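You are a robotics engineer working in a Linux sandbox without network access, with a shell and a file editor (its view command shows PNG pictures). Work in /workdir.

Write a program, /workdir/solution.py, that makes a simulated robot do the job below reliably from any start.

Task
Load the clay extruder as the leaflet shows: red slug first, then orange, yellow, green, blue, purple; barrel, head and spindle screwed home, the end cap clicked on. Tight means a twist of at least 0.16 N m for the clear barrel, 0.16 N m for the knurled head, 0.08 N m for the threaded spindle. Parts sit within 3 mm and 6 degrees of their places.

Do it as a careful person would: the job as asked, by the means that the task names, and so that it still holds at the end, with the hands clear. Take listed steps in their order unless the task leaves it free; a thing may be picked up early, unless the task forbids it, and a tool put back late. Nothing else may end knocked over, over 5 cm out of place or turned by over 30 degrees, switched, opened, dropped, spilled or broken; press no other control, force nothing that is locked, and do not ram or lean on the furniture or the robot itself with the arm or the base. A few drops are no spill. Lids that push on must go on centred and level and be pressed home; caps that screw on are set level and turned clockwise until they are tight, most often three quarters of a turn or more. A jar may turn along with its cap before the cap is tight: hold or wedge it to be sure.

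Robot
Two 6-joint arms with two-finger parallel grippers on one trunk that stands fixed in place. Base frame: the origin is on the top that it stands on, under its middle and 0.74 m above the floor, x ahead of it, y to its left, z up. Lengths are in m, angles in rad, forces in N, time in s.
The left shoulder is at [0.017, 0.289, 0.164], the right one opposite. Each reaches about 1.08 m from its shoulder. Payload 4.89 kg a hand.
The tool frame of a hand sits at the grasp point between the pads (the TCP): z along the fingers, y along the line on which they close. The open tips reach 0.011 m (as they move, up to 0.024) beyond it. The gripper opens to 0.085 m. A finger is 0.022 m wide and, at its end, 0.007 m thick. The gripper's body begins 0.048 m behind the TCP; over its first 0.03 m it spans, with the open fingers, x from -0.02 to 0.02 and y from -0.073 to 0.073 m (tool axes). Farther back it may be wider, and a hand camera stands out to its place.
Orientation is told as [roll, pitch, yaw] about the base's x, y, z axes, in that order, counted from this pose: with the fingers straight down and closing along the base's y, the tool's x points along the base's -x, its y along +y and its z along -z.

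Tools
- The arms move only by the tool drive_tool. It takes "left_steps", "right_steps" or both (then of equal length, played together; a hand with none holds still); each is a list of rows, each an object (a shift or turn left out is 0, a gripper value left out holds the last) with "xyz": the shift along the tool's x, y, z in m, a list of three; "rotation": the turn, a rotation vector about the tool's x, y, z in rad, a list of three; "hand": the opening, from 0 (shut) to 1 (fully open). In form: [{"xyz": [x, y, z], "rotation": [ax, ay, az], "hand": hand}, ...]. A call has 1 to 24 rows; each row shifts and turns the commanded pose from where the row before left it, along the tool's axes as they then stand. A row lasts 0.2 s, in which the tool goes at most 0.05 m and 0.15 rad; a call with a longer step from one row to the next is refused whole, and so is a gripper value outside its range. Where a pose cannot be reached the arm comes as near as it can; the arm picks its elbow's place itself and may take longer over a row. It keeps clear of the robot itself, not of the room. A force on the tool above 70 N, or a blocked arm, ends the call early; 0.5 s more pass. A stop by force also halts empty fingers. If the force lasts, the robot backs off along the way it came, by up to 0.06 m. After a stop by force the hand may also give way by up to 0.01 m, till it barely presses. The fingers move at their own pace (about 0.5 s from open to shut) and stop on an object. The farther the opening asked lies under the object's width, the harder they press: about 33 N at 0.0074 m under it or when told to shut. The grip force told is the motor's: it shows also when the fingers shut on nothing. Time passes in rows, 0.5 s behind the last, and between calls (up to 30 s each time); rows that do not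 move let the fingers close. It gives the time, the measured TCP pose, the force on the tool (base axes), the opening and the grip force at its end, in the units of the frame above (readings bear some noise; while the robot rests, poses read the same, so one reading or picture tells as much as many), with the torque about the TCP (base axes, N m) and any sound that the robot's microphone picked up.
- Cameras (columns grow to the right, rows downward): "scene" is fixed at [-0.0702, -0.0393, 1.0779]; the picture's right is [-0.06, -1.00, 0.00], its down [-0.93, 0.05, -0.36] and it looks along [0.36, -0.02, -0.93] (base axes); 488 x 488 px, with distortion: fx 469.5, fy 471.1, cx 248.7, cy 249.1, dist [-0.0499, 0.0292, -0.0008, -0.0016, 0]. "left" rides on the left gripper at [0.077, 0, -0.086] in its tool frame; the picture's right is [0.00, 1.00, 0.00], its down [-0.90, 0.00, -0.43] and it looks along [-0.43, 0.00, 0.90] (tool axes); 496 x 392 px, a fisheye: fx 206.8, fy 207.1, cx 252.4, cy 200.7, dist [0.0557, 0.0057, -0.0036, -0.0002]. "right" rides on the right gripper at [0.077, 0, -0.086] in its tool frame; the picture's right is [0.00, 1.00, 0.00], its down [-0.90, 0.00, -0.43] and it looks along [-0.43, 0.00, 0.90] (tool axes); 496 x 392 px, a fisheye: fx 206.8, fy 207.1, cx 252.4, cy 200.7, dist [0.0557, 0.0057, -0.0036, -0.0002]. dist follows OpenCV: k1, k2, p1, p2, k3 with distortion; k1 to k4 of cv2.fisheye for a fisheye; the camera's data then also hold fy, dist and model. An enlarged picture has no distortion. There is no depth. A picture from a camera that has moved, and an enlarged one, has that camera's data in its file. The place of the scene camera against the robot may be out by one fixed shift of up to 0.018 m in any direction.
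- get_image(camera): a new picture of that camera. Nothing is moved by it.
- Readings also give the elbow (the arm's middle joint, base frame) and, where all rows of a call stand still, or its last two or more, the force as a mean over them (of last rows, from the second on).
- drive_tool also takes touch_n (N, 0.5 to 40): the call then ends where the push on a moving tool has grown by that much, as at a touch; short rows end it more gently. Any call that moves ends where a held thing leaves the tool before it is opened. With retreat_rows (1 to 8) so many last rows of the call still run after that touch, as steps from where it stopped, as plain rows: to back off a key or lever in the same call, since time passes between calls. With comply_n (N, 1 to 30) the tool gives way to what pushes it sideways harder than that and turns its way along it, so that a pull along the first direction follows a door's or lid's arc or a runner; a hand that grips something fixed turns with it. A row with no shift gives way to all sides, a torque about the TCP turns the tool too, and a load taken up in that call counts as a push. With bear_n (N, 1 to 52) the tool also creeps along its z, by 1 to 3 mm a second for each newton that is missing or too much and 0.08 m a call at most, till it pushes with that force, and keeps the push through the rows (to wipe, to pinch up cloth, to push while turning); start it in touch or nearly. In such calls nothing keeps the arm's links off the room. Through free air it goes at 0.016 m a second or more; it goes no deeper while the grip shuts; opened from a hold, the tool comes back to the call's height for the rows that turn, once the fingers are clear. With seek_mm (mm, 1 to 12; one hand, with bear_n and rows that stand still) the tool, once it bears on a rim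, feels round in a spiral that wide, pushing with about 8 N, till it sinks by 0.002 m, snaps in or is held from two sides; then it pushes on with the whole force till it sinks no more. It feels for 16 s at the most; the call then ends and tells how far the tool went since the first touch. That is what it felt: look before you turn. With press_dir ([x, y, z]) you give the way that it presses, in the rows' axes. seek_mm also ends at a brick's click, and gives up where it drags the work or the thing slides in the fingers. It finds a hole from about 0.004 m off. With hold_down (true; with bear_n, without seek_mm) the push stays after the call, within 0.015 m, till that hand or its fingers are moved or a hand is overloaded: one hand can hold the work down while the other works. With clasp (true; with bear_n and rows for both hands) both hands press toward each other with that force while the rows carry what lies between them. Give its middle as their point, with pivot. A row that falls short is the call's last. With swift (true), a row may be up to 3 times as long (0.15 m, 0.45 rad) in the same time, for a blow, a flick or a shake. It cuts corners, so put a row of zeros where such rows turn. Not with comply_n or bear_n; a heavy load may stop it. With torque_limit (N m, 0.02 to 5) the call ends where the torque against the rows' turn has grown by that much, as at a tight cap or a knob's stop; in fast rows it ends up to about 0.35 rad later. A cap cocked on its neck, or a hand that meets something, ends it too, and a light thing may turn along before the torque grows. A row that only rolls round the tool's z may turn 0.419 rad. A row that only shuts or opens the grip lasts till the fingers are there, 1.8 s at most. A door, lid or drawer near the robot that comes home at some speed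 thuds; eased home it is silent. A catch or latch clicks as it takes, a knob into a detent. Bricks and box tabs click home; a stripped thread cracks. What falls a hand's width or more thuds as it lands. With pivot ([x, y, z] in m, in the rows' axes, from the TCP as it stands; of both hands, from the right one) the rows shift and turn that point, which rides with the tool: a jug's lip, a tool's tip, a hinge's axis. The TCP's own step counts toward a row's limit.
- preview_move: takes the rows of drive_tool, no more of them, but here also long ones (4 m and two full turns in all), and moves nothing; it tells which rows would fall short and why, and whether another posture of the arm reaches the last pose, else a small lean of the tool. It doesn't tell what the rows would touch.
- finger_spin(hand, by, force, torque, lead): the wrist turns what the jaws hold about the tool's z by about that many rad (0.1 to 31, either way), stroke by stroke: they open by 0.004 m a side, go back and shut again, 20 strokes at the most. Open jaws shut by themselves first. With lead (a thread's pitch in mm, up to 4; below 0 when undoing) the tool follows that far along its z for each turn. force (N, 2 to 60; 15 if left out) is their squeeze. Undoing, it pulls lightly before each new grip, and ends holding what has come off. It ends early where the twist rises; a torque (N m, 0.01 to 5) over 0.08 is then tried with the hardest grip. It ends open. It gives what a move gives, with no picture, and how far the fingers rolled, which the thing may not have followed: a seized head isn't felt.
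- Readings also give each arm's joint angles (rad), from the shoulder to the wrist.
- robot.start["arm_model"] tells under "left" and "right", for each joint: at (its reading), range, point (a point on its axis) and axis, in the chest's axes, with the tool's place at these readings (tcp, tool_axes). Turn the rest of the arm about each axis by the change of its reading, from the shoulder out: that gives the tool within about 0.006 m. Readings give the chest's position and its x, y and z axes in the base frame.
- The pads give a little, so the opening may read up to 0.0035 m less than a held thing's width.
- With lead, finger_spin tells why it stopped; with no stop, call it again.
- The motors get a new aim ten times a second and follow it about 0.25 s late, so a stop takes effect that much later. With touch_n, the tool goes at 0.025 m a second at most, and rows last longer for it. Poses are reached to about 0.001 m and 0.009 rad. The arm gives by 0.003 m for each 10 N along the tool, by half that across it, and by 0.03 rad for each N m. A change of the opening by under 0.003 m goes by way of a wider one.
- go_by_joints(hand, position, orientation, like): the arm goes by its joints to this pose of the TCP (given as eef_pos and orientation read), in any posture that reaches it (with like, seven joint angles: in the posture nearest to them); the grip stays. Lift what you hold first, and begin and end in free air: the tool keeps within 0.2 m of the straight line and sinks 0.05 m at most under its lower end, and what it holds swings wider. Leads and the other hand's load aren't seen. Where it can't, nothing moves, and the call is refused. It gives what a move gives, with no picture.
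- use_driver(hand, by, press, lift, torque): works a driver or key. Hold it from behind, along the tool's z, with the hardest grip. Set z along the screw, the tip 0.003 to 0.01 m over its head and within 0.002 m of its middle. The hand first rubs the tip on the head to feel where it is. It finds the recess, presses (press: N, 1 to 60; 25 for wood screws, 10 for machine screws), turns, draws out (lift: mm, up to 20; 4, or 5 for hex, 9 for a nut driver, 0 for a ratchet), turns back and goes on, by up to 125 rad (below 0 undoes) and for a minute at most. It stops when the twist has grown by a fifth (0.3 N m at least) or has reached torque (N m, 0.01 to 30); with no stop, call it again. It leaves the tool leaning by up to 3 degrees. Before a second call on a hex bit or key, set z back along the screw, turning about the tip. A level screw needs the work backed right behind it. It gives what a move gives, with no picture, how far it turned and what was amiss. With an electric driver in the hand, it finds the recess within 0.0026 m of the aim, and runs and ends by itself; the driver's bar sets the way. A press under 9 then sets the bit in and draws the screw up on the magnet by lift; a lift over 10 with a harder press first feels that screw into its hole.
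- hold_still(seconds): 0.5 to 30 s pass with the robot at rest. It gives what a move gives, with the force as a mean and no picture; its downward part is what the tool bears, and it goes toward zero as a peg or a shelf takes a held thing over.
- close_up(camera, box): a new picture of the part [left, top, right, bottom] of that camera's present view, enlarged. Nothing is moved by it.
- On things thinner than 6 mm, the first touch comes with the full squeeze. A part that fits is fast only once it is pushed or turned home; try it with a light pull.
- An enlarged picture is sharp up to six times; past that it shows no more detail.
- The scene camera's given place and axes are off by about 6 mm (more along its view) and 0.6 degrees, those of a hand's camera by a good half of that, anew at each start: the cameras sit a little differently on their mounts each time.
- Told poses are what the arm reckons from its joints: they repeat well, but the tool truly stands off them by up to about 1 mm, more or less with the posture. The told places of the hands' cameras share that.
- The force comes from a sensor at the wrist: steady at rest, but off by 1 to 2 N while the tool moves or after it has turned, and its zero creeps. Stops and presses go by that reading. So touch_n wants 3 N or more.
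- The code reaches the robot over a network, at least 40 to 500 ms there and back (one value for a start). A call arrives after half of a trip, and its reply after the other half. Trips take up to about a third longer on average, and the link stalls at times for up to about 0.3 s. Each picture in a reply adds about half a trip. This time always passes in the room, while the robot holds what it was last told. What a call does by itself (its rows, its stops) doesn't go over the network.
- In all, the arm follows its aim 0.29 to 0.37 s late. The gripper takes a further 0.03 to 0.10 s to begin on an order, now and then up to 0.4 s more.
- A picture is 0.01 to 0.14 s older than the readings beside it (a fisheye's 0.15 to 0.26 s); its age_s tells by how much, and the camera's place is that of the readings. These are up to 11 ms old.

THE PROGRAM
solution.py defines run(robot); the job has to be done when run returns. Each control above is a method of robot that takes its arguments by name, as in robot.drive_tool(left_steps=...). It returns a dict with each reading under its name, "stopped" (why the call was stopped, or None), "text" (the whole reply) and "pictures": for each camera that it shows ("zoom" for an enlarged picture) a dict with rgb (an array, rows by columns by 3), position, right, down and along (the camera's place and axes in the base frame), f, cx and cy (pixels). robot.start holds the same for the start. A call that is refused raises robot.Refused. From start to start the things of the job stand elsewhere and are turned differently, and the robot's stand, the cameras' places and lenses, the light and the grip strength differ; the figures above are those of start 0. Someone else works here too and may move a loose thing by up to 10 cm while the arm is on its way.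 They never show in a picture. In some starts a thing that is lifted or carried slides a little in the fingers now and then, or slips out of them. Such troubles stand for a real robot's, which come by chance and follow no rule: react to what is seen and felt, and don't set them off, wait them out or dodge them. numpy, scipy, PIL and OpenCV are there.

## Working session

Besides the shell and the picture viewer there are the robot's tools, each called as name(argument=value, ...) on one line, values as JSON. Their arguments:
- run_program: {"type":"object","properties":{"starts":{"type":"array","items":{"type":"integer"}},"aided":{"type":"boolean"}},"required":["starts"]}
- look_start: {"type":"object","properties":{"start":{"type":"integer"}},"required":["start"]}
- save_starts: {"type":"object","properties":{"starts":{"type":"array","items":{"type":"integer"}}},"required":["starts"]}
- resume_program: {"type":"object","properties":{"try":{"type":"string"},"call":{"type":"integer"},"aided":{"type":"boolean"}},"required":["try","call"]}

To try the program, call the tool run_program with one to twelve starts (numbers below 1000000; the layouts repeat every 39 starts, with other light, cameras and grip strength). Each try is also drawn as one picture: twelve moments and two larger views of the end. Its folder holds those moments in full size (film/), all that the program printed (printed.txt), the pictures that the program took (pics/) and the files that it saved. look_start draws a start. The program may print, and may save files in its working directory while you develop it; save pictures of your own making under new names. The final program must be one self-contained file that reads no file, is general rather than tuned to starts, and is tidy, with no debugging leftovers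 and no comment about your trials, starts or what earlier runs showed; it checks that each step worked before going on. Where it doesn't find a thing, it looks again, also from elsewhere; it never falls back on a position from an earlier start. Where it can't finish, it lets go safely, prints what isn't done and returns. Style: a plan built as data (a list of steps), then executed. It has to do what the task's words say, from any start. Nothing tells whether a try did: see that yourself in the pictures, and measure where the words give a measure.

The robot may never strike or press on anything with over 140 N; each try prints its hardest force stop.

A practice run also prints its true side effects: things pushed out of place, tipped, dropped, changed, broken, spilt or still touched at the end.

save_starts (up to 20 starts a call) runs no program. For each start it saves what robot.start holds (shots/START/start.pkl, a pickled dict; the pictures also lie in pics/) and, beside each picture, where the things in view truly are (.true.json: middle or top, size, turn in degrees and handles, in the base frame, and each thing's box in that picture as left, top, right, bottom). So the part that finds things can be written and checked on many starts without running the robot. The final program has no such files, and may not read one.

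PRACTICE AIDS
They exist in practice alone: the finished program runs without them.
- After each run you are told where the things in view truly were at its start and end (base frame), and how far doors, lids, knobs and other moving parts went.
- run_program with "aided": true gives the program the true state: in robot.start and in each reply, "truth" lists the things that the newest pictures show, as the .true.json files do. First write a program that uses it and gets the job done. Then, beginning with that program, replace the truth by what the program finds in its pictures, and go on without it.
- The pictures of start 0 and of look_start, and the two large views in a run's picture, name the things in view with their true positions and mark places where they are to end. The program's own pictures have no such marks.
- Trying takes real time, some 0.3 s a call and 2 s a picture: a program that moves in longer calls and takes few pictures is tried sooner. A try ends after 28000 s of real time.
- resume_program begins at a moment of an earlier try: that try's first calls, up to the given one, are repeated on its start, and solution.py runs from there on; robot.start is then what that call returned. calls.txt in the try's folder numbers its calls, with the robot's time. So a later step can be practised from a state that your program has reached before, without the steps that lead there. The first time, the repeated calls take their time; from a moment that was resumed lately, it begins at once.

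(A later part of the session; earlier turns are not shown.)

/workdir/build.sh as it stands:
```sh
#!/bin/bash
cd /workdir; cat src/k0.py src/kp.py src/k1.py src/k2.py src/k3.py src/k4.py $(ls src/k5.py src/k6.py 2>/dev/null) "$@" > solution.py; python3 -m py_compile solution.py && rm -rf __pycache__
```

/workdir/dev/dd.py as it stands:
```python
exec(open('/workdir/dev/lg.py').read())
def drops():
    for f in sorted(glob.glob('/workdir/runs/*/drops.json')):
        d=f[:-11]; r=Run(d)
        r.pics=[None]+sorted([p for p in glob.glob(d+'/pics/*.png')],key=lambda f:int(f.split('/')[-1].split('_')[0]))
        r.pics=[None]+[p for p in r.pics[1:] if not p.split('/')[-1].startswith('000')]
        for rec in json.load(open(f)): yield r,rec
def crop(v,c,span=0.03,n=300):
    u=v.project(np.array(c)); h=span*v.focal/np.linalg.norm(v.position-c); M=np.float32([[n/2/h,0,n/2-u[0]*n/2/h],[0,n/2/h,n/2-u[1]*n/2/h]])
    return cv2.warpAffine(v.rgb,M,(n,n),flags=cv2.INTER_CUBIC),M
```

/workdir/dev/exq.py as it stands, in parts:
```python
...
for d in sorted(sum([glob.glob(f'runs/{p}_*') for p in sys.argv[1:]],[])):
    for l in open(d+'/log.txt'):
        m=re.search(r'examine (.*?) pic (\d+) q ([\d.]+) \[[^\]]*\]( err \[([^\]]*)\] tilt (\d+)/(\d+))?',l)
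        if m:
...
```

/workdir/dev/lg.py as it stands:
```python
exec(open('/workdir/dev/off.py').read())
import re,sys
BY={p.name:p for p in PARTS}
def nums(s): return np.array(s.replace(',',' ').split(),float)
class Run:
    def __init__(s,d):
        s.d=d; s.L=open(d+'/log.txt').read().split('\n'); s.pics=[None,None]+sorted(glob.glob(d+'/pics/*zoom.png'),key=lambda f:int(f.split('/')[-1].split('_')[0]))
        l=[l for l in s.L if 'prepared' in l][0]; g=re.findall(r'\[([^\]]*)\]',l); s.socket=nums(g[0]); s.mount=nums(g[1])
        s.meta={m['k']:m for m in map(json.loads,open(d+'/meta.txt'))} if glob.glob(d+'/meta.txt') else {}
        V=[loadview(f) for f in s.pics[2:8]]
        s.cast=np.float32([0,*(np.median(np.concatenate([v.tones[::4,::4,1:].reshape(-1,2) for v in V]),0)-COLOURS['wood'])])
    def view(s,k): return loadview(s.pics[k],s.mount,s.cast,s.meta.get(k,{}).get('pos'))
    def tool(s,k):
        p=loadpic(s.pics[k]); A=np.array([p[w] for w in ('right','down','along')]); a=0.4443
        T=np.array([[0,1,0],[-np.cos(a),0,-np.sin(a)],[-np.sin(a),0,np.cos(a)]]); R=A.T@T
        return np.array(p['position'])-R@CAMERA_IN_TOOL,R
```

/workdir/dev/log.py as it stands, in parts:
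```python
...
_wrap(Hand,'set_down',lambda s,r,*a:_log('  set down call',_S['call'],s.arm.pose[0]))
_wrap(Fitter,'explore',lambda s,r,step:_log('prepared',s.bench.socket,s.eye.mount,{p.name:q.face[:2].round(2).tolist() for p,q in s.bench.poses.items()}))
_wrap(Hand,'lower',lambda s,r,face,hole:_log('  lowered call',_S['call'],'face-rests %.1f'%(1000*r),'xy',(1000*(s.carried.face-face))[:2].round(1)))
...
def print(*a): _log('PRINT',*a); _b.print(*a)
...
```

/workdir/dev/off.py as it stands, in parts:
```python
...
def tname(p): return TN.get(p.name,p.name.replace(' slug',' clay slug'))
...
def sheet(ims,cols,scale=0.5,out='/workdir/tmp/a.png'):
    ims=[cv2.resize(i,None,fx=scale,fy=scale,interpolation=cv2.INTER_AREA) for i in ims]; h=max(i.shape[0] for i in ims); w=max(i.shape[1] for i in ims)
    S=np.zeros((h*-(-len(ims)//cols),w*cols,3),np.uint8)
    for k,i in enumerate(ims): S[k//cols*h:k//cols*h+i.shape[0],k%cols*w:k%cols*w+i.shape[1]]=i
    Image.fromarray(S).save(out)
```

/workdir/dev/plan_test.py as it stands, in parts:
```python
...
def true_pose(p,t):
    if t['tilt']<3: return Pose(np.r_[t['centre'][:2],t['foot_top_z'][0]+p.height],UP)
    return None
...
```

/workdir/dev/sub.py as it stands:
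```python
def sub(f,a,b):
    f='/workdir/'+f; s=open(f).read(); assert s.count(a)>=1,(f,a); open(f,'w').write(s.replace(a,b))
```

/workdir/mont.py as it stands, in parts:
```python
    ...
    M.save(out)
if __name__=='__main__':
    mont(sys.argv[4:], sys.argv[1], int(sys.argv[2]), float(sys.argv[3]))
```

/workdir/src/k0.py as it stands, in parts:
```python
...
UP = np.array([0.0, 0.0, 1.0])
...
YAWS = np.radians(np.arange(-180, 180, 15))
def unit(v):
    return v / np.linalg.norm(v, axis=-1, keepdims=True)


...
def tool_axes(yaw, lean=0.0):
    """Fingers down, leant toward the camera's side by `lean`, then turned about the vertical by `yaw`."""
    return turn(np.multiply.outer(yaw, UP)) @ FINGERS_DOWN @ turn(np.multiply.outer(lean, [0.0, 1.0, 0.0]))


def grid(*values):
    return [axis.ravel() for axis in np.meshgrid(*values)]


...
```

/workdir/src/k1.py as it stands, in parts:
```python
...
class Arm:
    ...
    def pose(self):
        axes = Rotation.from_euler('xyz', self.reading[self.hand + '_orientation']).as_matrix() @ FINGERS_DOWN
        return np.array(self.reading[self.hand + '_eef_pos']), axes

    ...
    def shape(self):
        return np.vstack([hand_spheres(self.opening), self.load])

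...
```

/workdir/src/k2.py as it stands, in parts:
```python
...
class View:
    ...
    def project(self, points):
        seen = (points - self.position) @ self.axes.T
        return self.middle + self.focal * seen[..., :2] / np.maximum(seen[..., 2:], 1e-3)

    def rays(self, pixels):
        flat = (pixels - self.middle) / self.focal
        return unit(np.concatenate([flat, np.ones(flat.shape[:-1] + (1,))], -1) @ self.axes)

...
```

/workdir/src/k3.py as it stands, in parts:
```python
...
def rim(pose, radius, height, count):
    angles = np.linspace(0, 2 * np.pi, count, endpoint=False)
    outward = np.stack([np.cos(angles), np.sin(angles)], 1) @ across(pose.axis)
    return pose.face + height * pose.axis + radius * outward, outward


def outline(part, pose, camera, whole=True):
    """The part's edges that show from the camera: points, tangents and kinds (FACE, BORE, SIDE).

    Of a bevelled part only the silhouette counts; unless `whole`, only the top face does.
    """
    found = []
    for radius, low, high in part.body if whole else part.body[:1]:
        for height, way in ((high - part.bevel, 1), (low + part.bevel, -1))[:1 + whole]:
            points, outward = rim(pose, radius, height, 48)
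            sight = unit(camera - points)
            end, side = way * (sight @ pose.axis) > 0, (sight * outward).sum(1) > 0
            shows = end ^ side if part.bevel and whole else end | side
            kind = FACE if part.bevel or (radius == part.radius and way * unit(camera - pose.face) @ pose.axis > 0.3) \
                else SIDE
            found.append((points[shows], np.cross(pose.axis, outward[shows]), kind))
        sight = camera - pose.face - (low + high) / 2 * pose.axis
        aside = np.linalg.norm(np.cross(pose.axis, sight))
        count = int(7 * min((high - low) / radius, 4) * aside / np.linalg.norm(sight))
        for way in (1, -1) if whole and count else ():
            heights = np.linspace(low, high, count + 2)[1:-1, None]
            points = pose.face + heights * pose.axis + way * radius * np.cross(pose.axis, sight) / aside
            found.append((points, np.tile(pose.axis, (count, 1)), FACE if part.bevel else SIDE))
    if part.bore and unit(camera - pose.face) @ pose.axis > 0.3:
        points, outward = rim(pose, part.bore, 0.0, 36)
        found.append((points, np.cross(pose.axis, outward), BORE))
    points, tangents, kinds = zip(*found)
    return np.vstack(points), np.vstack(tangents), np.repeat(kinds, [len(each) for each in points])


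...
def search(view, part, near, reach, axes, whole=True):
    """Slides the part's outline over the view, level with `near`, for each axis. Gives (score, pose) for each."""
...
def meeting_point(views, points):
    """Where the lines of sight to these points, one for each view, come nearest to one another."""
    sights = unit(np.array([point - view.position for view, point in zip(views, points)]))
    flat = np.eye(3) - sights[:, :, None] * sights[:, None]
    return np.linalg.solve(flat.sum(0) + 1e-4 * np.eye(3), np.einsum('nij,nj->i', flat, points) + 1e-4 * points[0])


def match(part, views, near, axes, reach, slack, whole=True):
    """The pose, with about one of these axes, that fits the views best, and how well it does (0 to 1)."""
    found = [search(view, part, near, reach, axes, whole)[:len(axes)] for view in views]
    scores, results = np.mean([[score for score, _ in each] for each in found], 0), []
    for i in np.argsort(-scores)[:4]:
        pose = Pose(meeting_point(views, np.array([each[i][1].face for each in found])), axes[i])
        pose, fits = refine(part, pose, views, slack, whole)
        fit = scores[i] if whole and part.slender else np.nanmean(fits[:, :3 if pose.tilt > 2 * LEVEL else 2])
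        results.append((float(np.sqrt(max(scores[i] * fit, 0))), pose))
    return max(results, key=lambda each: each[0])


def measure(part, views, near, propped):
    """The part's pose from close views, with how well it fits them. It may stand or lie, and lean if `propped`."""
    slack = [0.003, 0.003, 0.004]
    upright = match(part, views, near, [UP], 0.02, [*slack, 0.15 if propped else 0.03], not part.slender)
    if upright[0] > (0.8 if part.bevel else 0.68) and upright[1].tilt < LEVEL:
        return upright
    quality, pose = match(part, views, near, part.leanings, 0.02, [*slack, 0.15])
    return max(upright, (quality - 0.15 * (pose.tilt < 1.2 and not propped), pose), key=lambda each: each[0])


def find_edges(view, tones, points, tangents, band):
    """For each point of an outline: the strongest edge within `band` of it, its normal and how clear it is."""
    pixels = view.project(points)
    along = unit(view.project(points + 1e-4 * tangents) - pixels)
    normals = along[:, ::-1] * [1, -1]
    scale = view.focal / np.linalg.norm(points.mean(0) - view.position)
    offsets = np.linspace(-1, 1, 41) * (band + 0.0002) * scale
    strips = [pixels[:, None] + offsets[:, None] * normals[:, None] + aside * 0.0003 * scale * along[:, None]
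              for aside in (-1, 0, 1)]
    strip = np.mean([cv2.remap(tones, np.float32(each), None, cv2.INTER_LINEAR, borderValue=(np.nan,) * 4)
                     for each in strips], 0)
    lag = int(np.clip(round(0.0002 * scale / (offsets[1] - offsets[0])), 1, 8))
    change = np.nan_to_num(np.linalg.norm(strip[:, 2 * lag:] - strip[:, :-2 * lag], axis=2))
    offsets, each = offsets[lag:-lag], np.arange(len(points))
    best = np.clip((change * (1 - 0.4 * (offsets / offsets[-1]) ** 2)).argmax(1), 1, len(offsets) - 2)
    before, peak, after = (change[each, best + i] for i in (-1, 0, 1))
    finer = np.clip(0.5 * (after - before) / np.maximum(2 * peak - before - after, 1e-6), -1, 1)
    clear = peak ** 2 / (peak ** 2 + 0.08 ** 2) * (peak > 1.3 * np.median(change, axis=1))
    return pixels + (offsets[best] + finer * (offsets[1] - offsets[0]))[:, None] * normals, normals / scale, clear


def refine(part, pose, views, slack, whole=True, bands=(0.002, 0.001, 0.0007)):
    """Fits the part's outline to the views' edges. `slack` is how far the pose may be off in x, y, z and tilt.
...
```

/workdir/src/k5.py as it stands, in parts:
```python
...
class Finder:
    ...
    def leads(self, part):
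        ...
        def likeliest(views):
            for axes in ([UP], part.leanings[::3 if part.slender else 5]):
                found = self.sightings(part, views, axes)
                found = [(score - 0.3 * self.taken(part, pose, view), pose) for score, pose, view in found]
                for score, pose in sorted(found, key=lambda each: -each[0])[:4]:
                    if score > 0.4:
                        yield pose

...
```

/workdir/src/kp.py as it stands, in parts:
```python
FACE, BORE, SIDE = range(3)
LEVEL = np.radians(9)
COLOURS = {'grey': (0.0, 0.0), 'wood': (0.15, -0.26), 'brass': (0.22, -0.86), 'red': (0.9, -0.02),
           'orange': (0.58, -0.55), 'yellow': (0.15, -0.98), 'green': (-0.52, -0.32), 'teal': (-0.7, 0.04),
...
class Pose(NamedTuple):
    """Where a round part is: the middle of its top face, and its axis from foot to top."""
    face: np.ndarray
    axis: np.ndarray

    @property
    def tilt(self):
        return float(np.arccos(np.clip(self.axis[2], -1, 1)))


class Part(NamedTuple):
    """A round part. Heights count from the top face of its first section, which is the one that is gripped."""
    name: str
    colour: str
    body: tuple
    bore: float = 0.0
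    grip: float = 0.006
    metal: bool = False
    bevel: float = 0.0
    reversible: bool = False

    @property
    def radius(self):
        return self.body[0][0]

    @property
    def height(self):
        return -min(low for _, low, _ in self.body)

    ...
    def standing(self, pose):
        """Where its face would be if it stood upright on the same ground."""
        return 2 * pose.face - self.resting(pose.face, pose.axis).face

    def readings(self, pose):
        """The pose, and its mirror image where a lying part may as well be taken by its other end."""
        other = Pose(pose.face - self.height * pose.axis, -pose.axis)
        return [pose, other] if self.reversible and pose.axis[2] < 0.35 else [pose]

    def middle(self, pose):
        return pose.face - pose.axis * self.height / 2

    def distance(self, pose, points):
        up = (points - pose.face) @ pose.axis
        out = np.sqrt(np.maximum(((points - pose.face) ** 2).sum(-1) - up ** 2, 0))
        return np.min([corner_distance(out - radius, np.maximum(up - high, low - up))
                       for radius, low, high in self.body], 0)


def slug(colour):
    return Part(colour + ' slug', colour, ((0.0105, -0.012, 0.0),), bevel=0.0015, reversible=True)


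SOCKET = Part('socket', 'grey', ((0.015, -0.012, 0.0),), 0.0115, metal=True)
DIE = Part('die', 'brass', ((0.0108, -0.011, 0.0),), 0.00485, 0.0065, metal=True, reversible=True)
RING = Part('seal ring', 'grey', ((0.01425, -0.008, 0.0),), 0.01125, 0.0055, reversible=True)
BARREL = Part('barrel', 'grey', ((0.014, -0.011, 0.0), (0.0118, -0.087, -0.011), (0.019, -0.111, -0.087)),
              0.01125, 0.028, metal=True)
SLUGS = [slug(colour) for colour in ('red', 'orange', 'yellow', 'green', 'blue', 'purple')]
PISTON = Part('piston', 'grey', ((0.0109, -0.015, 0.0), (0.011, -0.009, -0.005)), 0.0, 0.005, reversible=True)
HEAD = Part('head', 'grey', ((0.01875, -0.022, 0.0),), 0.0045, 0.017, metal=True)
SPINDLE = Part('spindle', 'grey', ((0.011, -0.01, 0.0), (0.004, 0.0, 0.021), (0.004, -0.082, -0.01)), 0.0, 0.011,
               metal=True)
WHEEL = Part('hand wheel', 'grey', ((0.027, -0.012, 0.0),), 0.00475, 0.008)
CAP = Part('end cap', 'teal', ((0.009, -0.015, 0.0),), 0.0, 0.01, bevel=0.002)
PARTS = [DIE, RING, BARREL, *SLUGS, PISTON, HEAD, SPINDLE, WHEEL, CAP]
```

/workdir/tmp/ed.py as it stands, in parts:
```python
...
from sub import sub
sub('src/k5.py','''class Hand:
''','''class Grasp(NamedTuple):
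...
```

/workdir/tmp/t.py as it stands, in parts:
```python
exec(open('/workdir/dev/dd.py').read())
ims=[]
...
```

View /workdir/tmp/a.png

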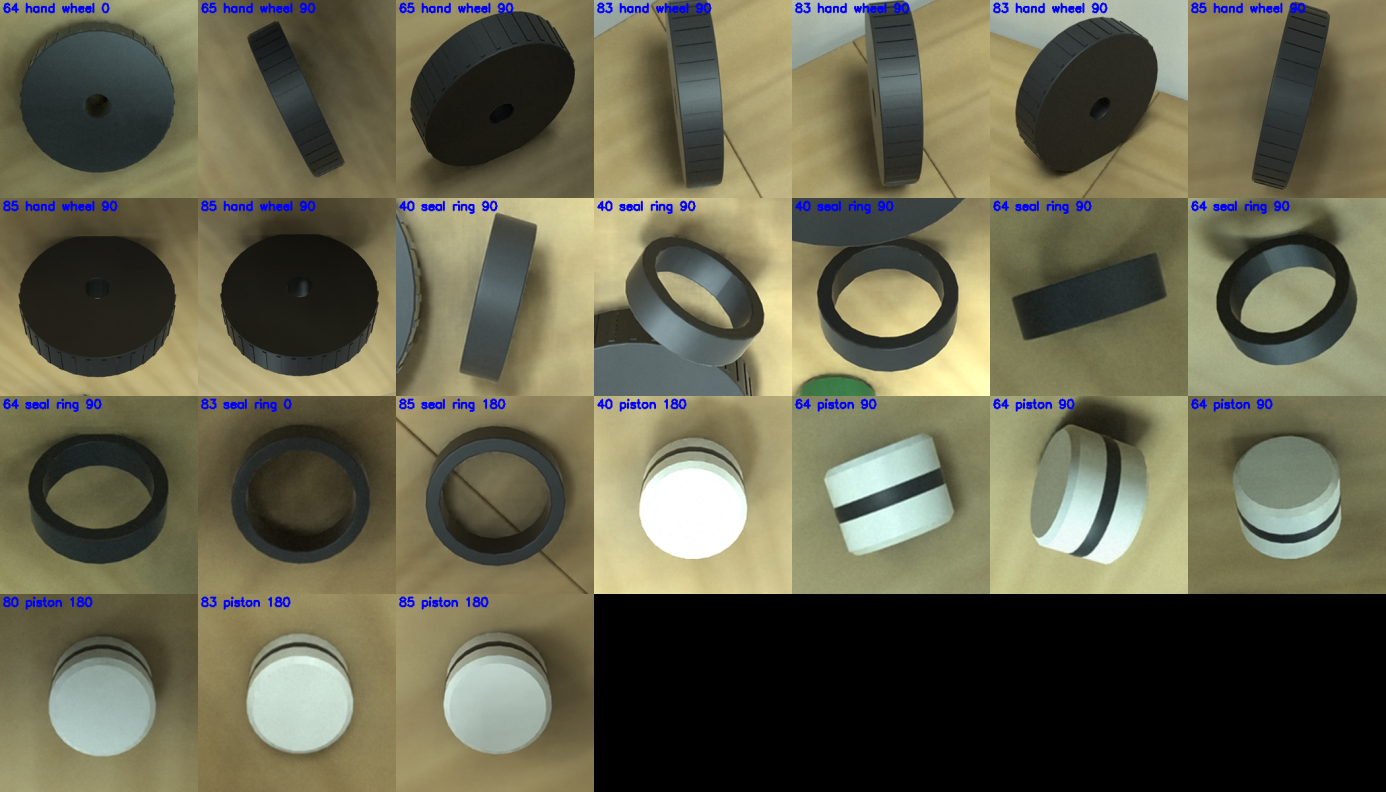

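```bash
cd /workdir && cat > dev/exv.py <<'E'
# python3 dev/exv.py OUT [part-substring...] : re-measures logged examines offline
exec(open('/workdir/dev/dd.py').read())
import pickle, multiprocessing as mp
cv2.setNumThreads(1)
def cases():
    for d in sorted(sum([glob.glob(f'/workdir/runs/{p}_*') for p in ('028','031','032','033','039','04?','05?')],[])):
        if not glob.glob(d+'/meta.txt') or not any('prepared' in l and '{}' not in l for l in open(d+'/log.txt')): continue
        for l in open(d+'/log.txt'):
            m=re.search(r'examine (.*?) pic (\d+) q ([\d.]+)',l)
            if m: yield d,m[1],int(m[2])
_R={}
def getrun(d):
    if d not in _R:
        r=_R[d]=Run(d); r.pics=[None]+[p for p in sorted(glob.glob(d+'/pics/*.png'),key=lambda f:int(f.split('/')[-1].split('_')[0])) if not p.split('/')[-1].startswith('000')]
    return _R[d]
def setup(c):
    d,name,k=c; r=getrun(d); p=BY[name]; V=[r.view(k-1),r.view(k)]
    aim=meeting_point(V,np.array([v.position+0.17*v.rays(np.array(v.rgb.shape[1::-1])/2) for v in V]))
    t=r.meta[k]['truth'].get(tname(p)); true=t is not None and np.hypot(*(aim-t['centre'])[:2])<(0.02 if not p.slender else 0.03)
    near=np.r_[aim[:2],p.height+(t['foot_top_z'][0] if true and t['tilt']<3 else 0)]
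    return r,p,V,near,t,true
def one(c):
    r,p,V,near,t,true=setup(c)
    t0=time.time(); q,pose=measure(p,V,near,bool(true and 3<t['tilt']<80))
    if not true: return c,q,None,np.degrees(pose.tilt),None,time.time()-t0
    mid=pose.face+pose.axis*(p.top+0.001*(p is PISTON and p.top==0)-p.height)/2
    return c,q,1000*(mid-t['centre']),np.degrees(pose.tilt),t['tilt'],time.time()-t0
def report(R):
    fold=lambda a:min(a,180-a)
    for name in sorted({c[1].split()[-1] for c,*_ in R}):
        S=[x for x in R if x[0][1].endswith(name)]; U=[x for x in S if x[2] is not None and x[4]<3]; O=[x for x in S if x[2] is not None and x[4]>=3]; F=[x for x in S if x[2] is None]
        if U: print('%-8s up n%3d'%(name,len(U)),'q',np.sort([x[1] for x in U])[:4].round(2),'med %.2f'%np.median([x[1] for x in U]),'xy %.1f z %.1f..%.1f tilt %.0f'%(max(np.hypot(*x[2][:2]) for x in U),min(x[2][2] for x in U),max(x[2][2] for x in U),max(x[3] for x in U)),'| false n',len(F),np.sort([x[1] for x in F])[::-1][:4].round(2),'t %.1f'%np.mean([x[5] for x in S]))
        if O: print('     other:',' '.join('[%s:%d %d/%d q%.2f e%.1f]'%(x[0][0][-2:],x[0][2],x[3],x[4],x[1],np.linalg.norm(x[2])) for x in O))
if __name__=='__main__' and sys.argv[0].endswith('exv.py'):
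    C=[c for c in cases() if not sys.argv[1:] or any(a in c[1] for a in sys.argv[1:])]
    C=[c for i,c in enumerate(C) if 'slug' not in c[1] or i%4==0 or (getrun(c[0]).meta[c[2]]['truth'].get(tname(BY[c[1]])) or {'tilt':9})['tilt']>3]
    with mp.Pool(2) as P: R=P.map(one,C,8)
    pickle.dump(R,open('/workdir/tmp/exv.pkl','wb')); report(R)
E
export OMP_NUM_THREADS=1 OPENBLAS_NUM_THREADS=1; time python3 dev/exv.py
```

```text
barrel   up n 53 q [0.73 0.73 0.74 0.75] med 0.85 xy 1.6 z 0.3..4.0 tilt 1 | false n 7 [0.72 0.32 0.29 0.28] t 0.5
     other: [86:46 89/93 q0.65 e10.4]
cap      up n 46 q [0.87 0.87 0.88 0.88] med 0.89 xy 1.3 z -2.9..0.7 tilt 1 | false n 2 [0.19 0.12] t 0.2
     other: [40:48 80/87 q0.68 e1.2] [64:36 0/180 q0.84 e1.6] [65:31 0/180 q0.85 e0.7] [80:40 0/180 q0.83 e1.3]
die      up n 36 q [0.78 0.8  0.85 0.85] med 0.88 xy 1.4 z -1.8..1.6 tilt 2 | false n 1 [0.01] t 0.2
     other: [65:38 0/180 q0.86 e2.9] [83:34 1/180 q0.83 e1.4]
head     up n 31 q [0.8  0.84 0.84 0.85] med 0.87 xy 1.4 z -0.3..2.4 tilt 1 | false n 0 [] t 0.3
     other: [40:41 0/180 q0.58 e9.8] [65:24 0/180 q0.62 e10.3] [83:24 0/180 q0.61 e10.0] [85:24 0/180 q0.59 e9.1]
piston   up n 50 q [0.63 0.64 0.64 0.65] med 0.87 xy 1.3 z -0.1..4.7 tilt 2 | false n 28 [0.68 0.64 0.57 0.56] t 0.9
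     other: [40:129 91/90 q0.39 e2.3] [40:159 88/90 q0.39 e2.7] [40:189 90/90 q0.40 e2.9] [40:214 85/90 q0.41 e1.9] [40:89 0/180 q0.80 e1.5] [64:79 88/90 q0.42 e1.2] [80:60 0/180 q0.89 e0.8] [83:60 0/180 q0.89 e0.5] [85:61 0/180 q0.88 e2.5]
ring     up n 36 q [0.75 0.75 0.76 0.77] med 0.81 xy 1.8 z -0.4..2.8 tilt 1 | false n 10 [0.41 0.4  0.37 0.34] t 0.4
     other: [40:67 89/90 q0.75 e1.0] [64:70 90/90 q0.81 e0.3] [85:54 0/180 q0.79 e2.1]
slug     up n 50 q [0.82 0.84 0.84 0.84] med 0.93 xy 1.2 z -0.4..2.9 tilt 1 | false n 1 [0.01] t 0.3
     other: [40:28 21/23 q0.88 e0.9] [48:28 37/40 q0.86 e1.7] [48:71 25/30 q0.93 e1.5] [52:87 0/180 q0.91 e1.2] [55:80 24/25 q0.95 e1.8] [58:68 34/40 q0.93 e1.4] [59:19 29/34 q0.94 e2.2] [40:28 21/23 q0.87 e0.8] [85:19 33/34 q0.85 e1.6]
spindle  up n 53 q [0.58 0.59 0.63 0.63] med 0.72 xy 1.2 z -2.5..1.8 tilt 1 | false n 20 [0.32 0.31 0.3  0.3 ] t 1.2
wheel    up n 33 q [0.7  0.71 0.72 0.72] med 0.78 xy 1.3 z -1.7..0.5 tilt 2 | false n 1 [0.18] t 0.3
     other: [65:45 90/90 q0.57 e1.6] [83:41 90/90 q0.44 e0.8] [85:45 89/90 q0.78 e1.9]
real	2m28.504s
user	4m43.508s
sys	0m6.002s
```

```bash
cd /workdir && cp tmp/exv.pkl tmp/exv0.pkl && python3 - <<'E'
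exec(open('/workdir/dev/sub.py').read())
sub('src/kp.py','''    """A round part. Heights count from the top face of its first section, which is the one that is gripped."""
    name: str
    colour: str
    body: tuple
    bore: float = 0.0
    grip: float = 0.006
    metal: bool = False
    bevel: float = 0.0
    reversible: bool = False
''','''    """A round part, as sections (radius, from, to), with the radii of the `bores` in its face and in its foot.

    Heights count from the top face of the first section, which is the one that is gripped, `grip` deep.
    """
    name: str
    colour: str
    body: tuple
    bores: tuple = (0.0, 0.0)
    grip: float = 0.006
    metal: bool = False
    bevel: float = 0.0
''')
sub('src/kp.py','''    @property
    def extent(self):''','''    @property
    def reversible(self):
        return self.bores[0] == self.bores[1] and not self.slender

    @property
    def extent(self):''')
sub('src/kp.py','''    def readings(self, pose):
        """The pose, and its mirror image where a lying part may as well be taken by its other end."""
        other = Pose(pose.face - self.height * pose.axis, -pose.axis)
        return [pose, other] if self.reversible and pose.axis[2] < 0.35 else [pose]
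''','''    def flipped(self, pose):
        return Pose(pose.face - self.height * pose.axis, -pose.axis)

    def readings(self, pose):
        """The pose, and its mirror image where a lying part may as well be taken by its other end."""
        return [pose, self.flipped(pose)] if self.reversible and pose.axis[2] < 0.35 else [pose]
''')
s=open('/workdir/src/kp.py').read()
s=s[:s.index('def slug(colour)')]+'''def slug(colour):
    return Part(colour + ' slug', colour, ((0.0105, -0.012, 0.0),), bevel=0.0015)


SOCKET = Part('socket', 'grey', ((0.015, -0.012, 0.0),), (0.0115, 0.0), metal=True)
DIE = Part('die', 'brass', ((0.0108, -0.011, 0.0),), (0.00485, 0.00485), 0.0065, metal=True)
RING = Part('seal ring', 'grey', ((0.01425, -0.008, 0.0),), (0.01125, 0.01125), 0.0055)
BARREL = Part('barrel', 'grey', ((0.014, -0.011, 0.0), (0.0118, -0.087, -0.011), (0.019, -0.111, -0.087)),
              (0.01125, 0.0), 0.028, metal=True)
SLUGS = [slug(colour) for colour in ('red', 'orange', 'yellow', 'green', 'blue', 'purple')]
PISTON = Part('piston', 'grey', ((0.0109, -0.015, 0.0), (0.011, -0.0087, -0.0063)), grip=0.005)
HEAD = Part('head', 'grey', ((0.01875, -0.022, 0.0),), (0.0045, 0.0146), 0.017, metal=True)
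SPINDLE = Part('spindle', 'grey', ((0.011, -0.01, 0.0), (0.004, 0.0, 0.021), (0.004, -0.082, -0.01)), grip=0.011,
               metal=True)
WHEEL = Part('hand wheel', 'grey', ((0.027, -0.012, 0.0),), (0.00475, 0.00475), 0.008)
CAP = Part('end cap', 'teal', ((0.009, -0.015, 0.0),), (0.0, 0.0044), 0.01, bevel=0.002)
PARTS = [DIE, RING, BARREL, *SLUGS, PISTON, HEAD, SPINDLE, WHEEL, CAP]
'''
open('/workdir/src/kp.py','w').write(s)
sub('src/k3.py','''    if part.bore and unit(camera - pose.face) @ pose.axis > 0.3:
        points, outward = rim(pose, part.bore, 0.0, 36)
        found.append((points, np.cross(pose.axis, outward), BORE))
    points, tangents, kinds = zip(*found)
    return np.vstack(points), np.vstack(tangents), np.repeat(kinds, [len(each) for each in points])
''','''    for bore, end in zip(part.bores, (pose, part.flipped(pose))):
        if bore and not part.bevel and unit(camera - end.face) @ end.axis > 0.3:
            points, outward = rim(end, bore, 0.0, 36)
            found.append((points, np.cross(end.axis, outward), BORE))
    points, tangents, kinds = zip(*found)
    points, kinds = np.vstack(points), np.repeat(kinds, [len(each) for each in points])
    free = (part.distance(pose, points + 0.002 * unit(camera - points)) > -0.0002) | part.slender
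    return points[free], np.vstack(tangents)[free], kinds[free]
''')
sub('src/k3.py','''        pose, fits = refine(part, pose, views, slack, whole)
        fit = scores[i] if whole and part.slender else np.nanmean(fits[:, :3 if pose.tilt > 2 * LEVEL else 2])
        results.append((float(np.sqrt(max(scores[i] * fit, 0))), pose))
''','''        pose, fits = refine(part, pose, views, slack, whole)
        score = scores[i]
        if len(axes) > 1:
            score = max(score, np.mean([search(view, part, part.standing(pose), 0.002, [pose.axis])[0][0]
                                        for view in views]))
        fit = score if whole and part.slender else np.nanmean(fits[:, :3 if pose.tilt > 2 * LEVEL else 2])
        results.append((float(np.sqrt(max(score * fit, 0))), pose))
''')
sub('src/k3.py','''    upright = match(part, views, near, [UP], 0.02, [*slack, 0.15 if propped else 0.03], not part.slender)
''','''    ways_up = {part} if part.slender else {part, part._replace(bores=part.bores[::-1])}
    upright = max((match(each, views, near, [UP], 0.02, [*slack, 0.15 if propped else 0.03], not part.slender)
                   for each in ways_up), key=lambda each: each[0])
''')
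E
grep -n "\.bore\b\|reversible" src/*.py; export OMP_NUM_THREADS=1 OPENBLAS_NUM_THREADS=1; time python3 dev/exv.py
```

```text
src/kp.py:55:    def reversible(self):
src/kp.py:88:        return [pose, self.flipped(pose)] if self.reversible and pose.axis[2] < 0.35 else [pose]
barrel   up n 53 q [0.73 0.73 0.74 0.75] med 0.85 xy 1.6 z 0.3..4.0 tilt 1 | false n 7 [0.72 0.32 0.29 0.28] t 0.4
     other: [86:46 89/93 q0.65 e10.4]
cap      up n 46 q [0.86 0.87 0.88 0.88] med 0.89 xy 1.3 z -3.1..0.6 tilt 1 | false n 2 [0.19 0.12] t 0.2
     other: [40:48 1/87 q0.57 e3.1] [64:36 0/180 q0.84 e1.6] [65:31 0/180 q0.85 e0.7] [80:40 0/180 q0.83 e1.3]
die      up n 36 q [0.78 0.8  0.85 0.85] med 0.88 xy 1.4 z -1.8..1.6 tilt 2 | false n 1 [0.01] t 0.1
     other: [65:38 0/180 q0.86 e2.9] [83:34 1/180 q0.83 e1.4]
head     up n 31 q [0.8  0.84 0.84 0.85] med 0.87 xy 1.4 z -0.3..2.4 tilt 1 | false n 0 [] t 0.3
     other: [40:41 0/180 q0.59 e3.6] [65:24 0/180 q0.68 e2.7] [83:24 0/180 q0.63 e3.6] [85:24 0/180 q0.59 e9.1]
piston   up n 50 q [0.64 0.65 0.65 0.66] med 0.88 xy 1.2 z -0.6..2.6 tilt 2 | false n 28 [0.69 0.66 0.6  0.57] t 0.7
     other: [40:129 88/90 q0.55 e2.4] [40:159 88/90 q0.55 e2.8] [40:189 89/90 q0.54 e3.1] [40:214 88/90 q0.55 e2.3] [40:89 0/180 q0.81 e1.2] [64:79 0/90 q0.28 e5.8] [80:60 0/180 q0.89 e0.8] [83:60 0/180 q0.90 e0.7] [85:61 0/180 q0.89 e2.1]
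ring     up n 36 q [0.75 0.75 0.76 0.77] med 0.81 xy 1.8 z -0.4..2.8 tilt 1 | false n 10 [0.41 0.38 0.37 0.34] t 0.4
     other: [40:67 89/90 q0.75 e1.0] [64:70 90/90 q0.78 e0.3] [85:54 0/180 q0.79 e2.1]
slug     up n 50 q [0.82 0.84 0.84 0.84] med 0.93 xy 1.2 z -0.4..2.9 tilt 1 | false n 1 [0.02] t 0.3
     other: [40:28 21/23 q0.88 e0.9] [48:28 38/40 q0.87 e1.6] [48:71 26/30 q0.93 e1.4] [52:87 0/180 q0.91 e1.2] [55:80 24/25 q0.95 e1.8] [58:68 34/40 q0.94 e1.4] [59:19 33/34 q0.94 e1.8] [40:28 21/23 q0.88 e0.7] [85:19 33/34 q0.85 e1.6]
spindle  up n 53 q [0.58 0.59 0.63 0.63] med 0.72 xy 1.2 z -2.5..1.8 tilt 1 | false n 20 [0.32 0.32 0.31 0.3 ] t 1.1
wheel    up n 33 q [0.71 0.72 0.72 0.73] med 0.78 xy 1.3 z -1.7..0.4 tilt 2 | false n 1 [0.2] t 0.3
     other: [65:45 89/90 q0.74 e1.6] [83:41 90/90 q0.66 e1.2] [85:45 90/90 q0.81 e1.6]
real	2m8.361s
user	4m1.915s
sys	0m10.086s
```

```bash
cd /workdir && python3 - <<'E'
exec(open('/workdir/dev/sub.py').read())
sub('src/kp.py','''    @property
    def leanings(self):
        """The axes to try where it does not stand upright."""
        yaws, tilts = grid(*((np.radians(np.arange(0, 360, 5)), [1.57]) if self.slender else
                             (YAWS[::2], [0.4, 0.7, 1.1, 1.57])))
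        return -tool_axes(yaws, tilts)[..., 2]

''','')
sub('src/kp.py','''COLOURS = {''','''LYING = -tool_axes(*grid(np.radians(np.arange(0, 360, 5)), [1.57]))[..., 2]
LEANING = -tool_axes(*grid(YAWS[::2], [0.4, 0.7, 1.1]))[..., 2]
COLOURS = {''')
s=open('/workdir/src/k3.py').read()
a=s.index('def measure('); b=s.index('def find_edges')
s=s[:a]+'''def measure(part, views, near, propped):
    """The part's pose from close views, with how well it fits them. It may stand or lie, and lean if `propped`."""
    slack = [0.003, 0.003, 0.004]
    ways_up = [part] if part.reversible or part.slender else [part, part._replace(bores=part.bores[::-1])]
    found = [match(each, views, near, [UP], 0.02, [*slack, 0.15 if propped else 0.03], not part.slender)
             for each in ways_up]
    if not any(quality > (0.8 if part.bevel else 0.68) and pose.tilt < LEVEL for quality, pose in found):
        for axes in [LYING] if part.slender else [LYING[::2], LEANING]:
            quality, pose = match(part, views, near, axes, 0.02, [*slack, 0.15])
            found.append((quality - 0.15 * (pose.tilt < 1.2 and not propped), pose))
    return max(found, key=lambda each: each[0])


'''+s[b:]
open('/workdir/src/k3.py','w').write(s)
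sub('src/k5.py',"for axes in ([UP], part.leanings[::3 if part.slender else 5]):","for axes in ([UP], LYING[::3] if part.slender else np.vstack([LYING[:36:4], LEANING[1::6]])):")
E
cat > dev/ov.py <<'E'
exec(open('/workdir/dev/exv.py').read().split("if __name__")[0])
def overlay(v,p,pose,span,c=None):
    im,M=crop(v,p.middle(pose) if c is None else c,span,500)
    for w in v.project(outline(p,pose,v.position)[0]): cv2.circle(im,tuple(np.round(M@np.r_[w,1]).astype(int).tolist()),2,(255,0,0),-1)
    return im
E
cat > tmp/t.py <<'E'
exec(open('/workdir/dev/ov.py').read())
ims=[]
for d,name,k in (('40','head',41),('85','head',24),('40','end cap',48),('64','piston',79)):
    r,p,V,near,t,true=setup(('/workdir/runs/033_start'+d,name,k))
    if p is HEAD:
        p=p._replace(bores=p.bores[::-1]); q,pose=match(p,V,near,[UP],0.02,[0.003,0.003,0.004,0.03])
    else: q,pose=measure(p,V,near,False)
    print(name,q,pose,t['centre'],refine(p,pose,V,[0.003,0.003,0.004,0.03])[1].tolist(),[search(v,p,p.standing(pose),0.002,[pose.axis])[0][0] for v in V])
    ims+=[overlay(v,p,pose,p.radius*1.7) for v in V]
sheet(ims,4,0.7)
E
python3 tmp/t.py
```

```text
head 0.5864590079321762 Pose(face=array([ 0.445, -0.423,  0.025]), axis=array([ 0.003, -0.003,  1.   ])) [0.445, -0.422, 0.011] [[0.9336236119270325, 0.20756660401821136, nan], [0.948596179485321, 0.4863353967666626, 0.4545246958732605]] [0.46737924218177795, 0.6555734872817993]
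head 0.5696034578039253 Pose(face=array([ 0.417, -0.499,  0.026]), axis=array([ 0.002, -0.001,  1.   ])) [0.416, -0.498, 0.011] [[0.8743438720703125, 0.18676789104938507, nan], [0.9140705466270447, 0.18707060813903809, 0.529852032661438]] [0.7107064723968506, 0.6723938584327698]
end cap 0.8403979941451921 Pose(face=array([ 0.363, -0.332,  0.009]), axis=array([-0.142, -0.985,  0.101])) [0.363, -0.326, 0.009] [[0.7346864938735962, nan, nan], [0.9395751357078552, nan, nan]] [0.8087688088417053, 0.8755598068237305]
piston 0.6415479817714058 Pose(face=array([ 0.252, -0.412,  0.011]), axis=array([ 0.979, -0.202,  0.015])) [0.245, -0.41, 0.011] [[nan, nan, 0.5826287269592285], [nan, nan, 0.6919538974761963]] [0.6778579950332642, 0.5768278241157532]
```

View /workdir/tmp/a.png

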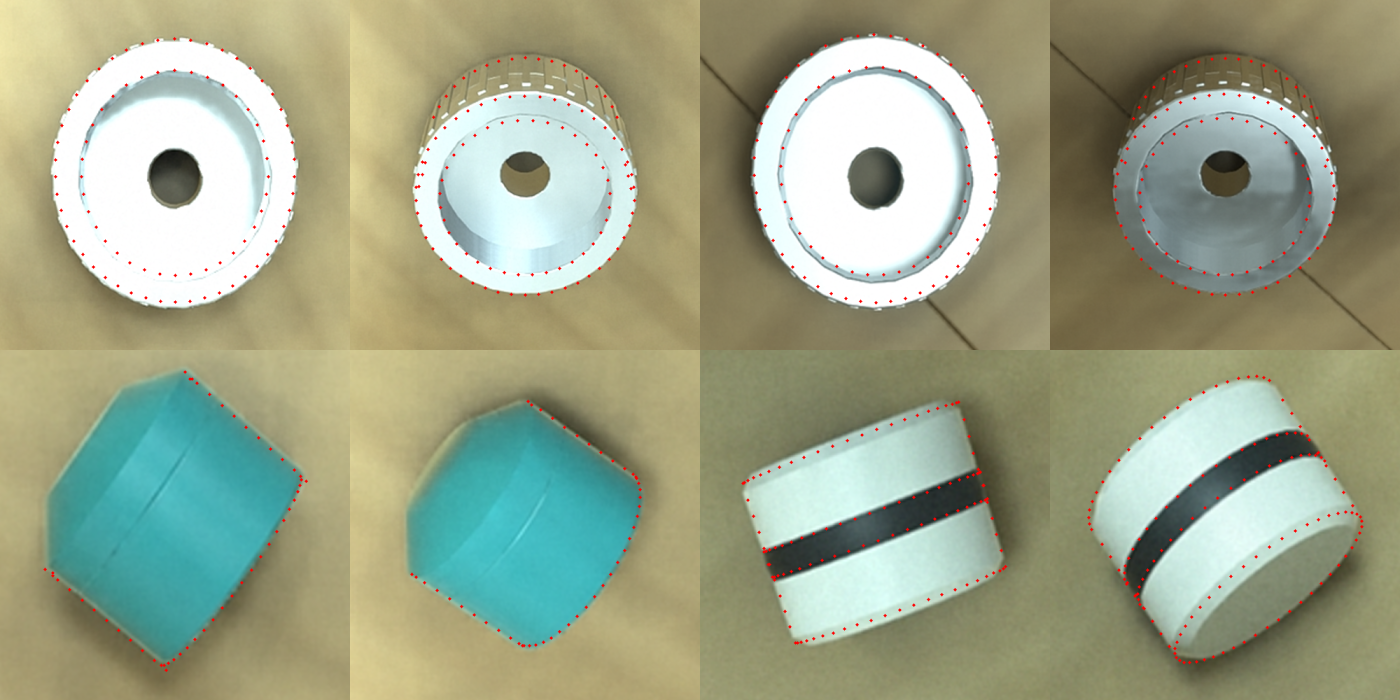

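```bash
cd /workdir && python3 - <<'E'
exec(open('/workdir/dev/sub.py').read())
sub('src/kp.py','(0.0045, 0.0146)','(0.0045, 0.015)')
sub('src/k3.py',"""    free = (part.distance(pose, points + 0.002 * unit(camera - points)) > -0.0002) | part.slender
""","""    free = (part.distance(pose, points + 0.002 * unit(camera - points)) > -0.0002 - part.bevel) | part.slender
""")
sub('src/k3.py','''def find_edges(''','''def righted(part, pose, view):
    """The pose or its mirror image, by which of the part's two bores a slanting view of one end shows."""
    near = pose if (view.position - pose.face) @ pose.axis > 0 else part.flipped(pose)
    face, foot = (refine(Part('bore', 'grey', ((bore, 0.0, 0.0),)), near, [view], [0.001] * 4, False)[1][0, FACE]
                  if bore else 0.45 for bore in part.bores)
    return part.flipped(near) if foot > face else near


def find_edges(''')
E
cat > tmp/t.py <<'E'
exec(open('/workdir/dev/ov.py').read())
def fits(part,pose,view):
    near = pose if (view.position - pose.face) @ pose.axis > 0 else part.flipped(pose)
    return [round(refine(Part('bore', 'grey', ((bore, 0.0, 0.0),)), near, [view], [0.001] * 4, False)[1][0, FACE],2) if bore else 0.45 for bore in part.bores]
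U={'head':[],'end cap':[]}
for c in cases():
    if c[1] in U:
        r,p,V,near,t,true=setup(c)
        if not true: continue
        q,pose=measure(p,V,near,False); f=fits(p,pose,V[1])
        if t['tilt']<3: U[c[1]].append(f+[np.degrees(np.arccos(unit(V[1].position-pose.face)[2]))])
        else: print(c[0][-2:],c[1:],'q %.2f'%q,'tilt',t['tilt'],round(np.degrees(pose.tilt)),'z',pose.face[2].round(4),f,[fits(p,pose,r.view(c[2]+j)) for j in (1,2) if 20<t['tilt']<160])
for k,v in U.items(): v=np.array(v); print(k,len(v),'face',np.sort(v[:,0])[:5],'foot',np.sort(v[:,1])[::-1][:5],'slant',np.sort(v[:,2])[:5])
E
python3 tmp/t.py
```

```text
40 ('head', 41) q 0.63 tilt 180 0 z 0.0248 [np.float64(0.13), np.float64(0.62)] []
40 ('end cap', 48) q 0.74 tilt 87 81 z 0.0102 [0.45, np.float64(0.29)] [[0.45, np.float64(0.79)], [0.45, np.float64(0.18)]]
64 ('end cap', 36) q 0.84 tilt 180 0 z 0.0171 [0.45, np.float64(0.92)] []
65 ('head', 24) q 0.80 tilt 180 1 z 0.0236 [np.float64(0.18), np.float64(0.87)] []
65 ('end cap', 31) q 0.85 tilt 180 0 z 0.0158 [0.45, np.float64(0.96)] []
80 ('end cap', 40) q 0.83 tilt 180 1 z 0.0167 [0.45, np.float64(0.98)] []
83 ('head', 24) q 0.74 tilt 180 1 z 0.025 [np.float64(0.16), np.float64(0.67)] []
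85 ('head', 24) q 0.73 tilt 180 0 z 0.0257 [np.float64(0.15), np.float64(0.71)] []
head 31 face [0.98 0.98 0.98 0.98 0.98] foot [0.02 0.02 0.02 0.01 0.01] slant [22.086 22.133 22.269 22.348 22.356]
end cap 46 face [0.45 0.45 0.45 0.45 0.45] foot [0.21 0.19 0.17 0.15 0.15] slant [21.623 21.815 21.825 22.062 22.076]
```

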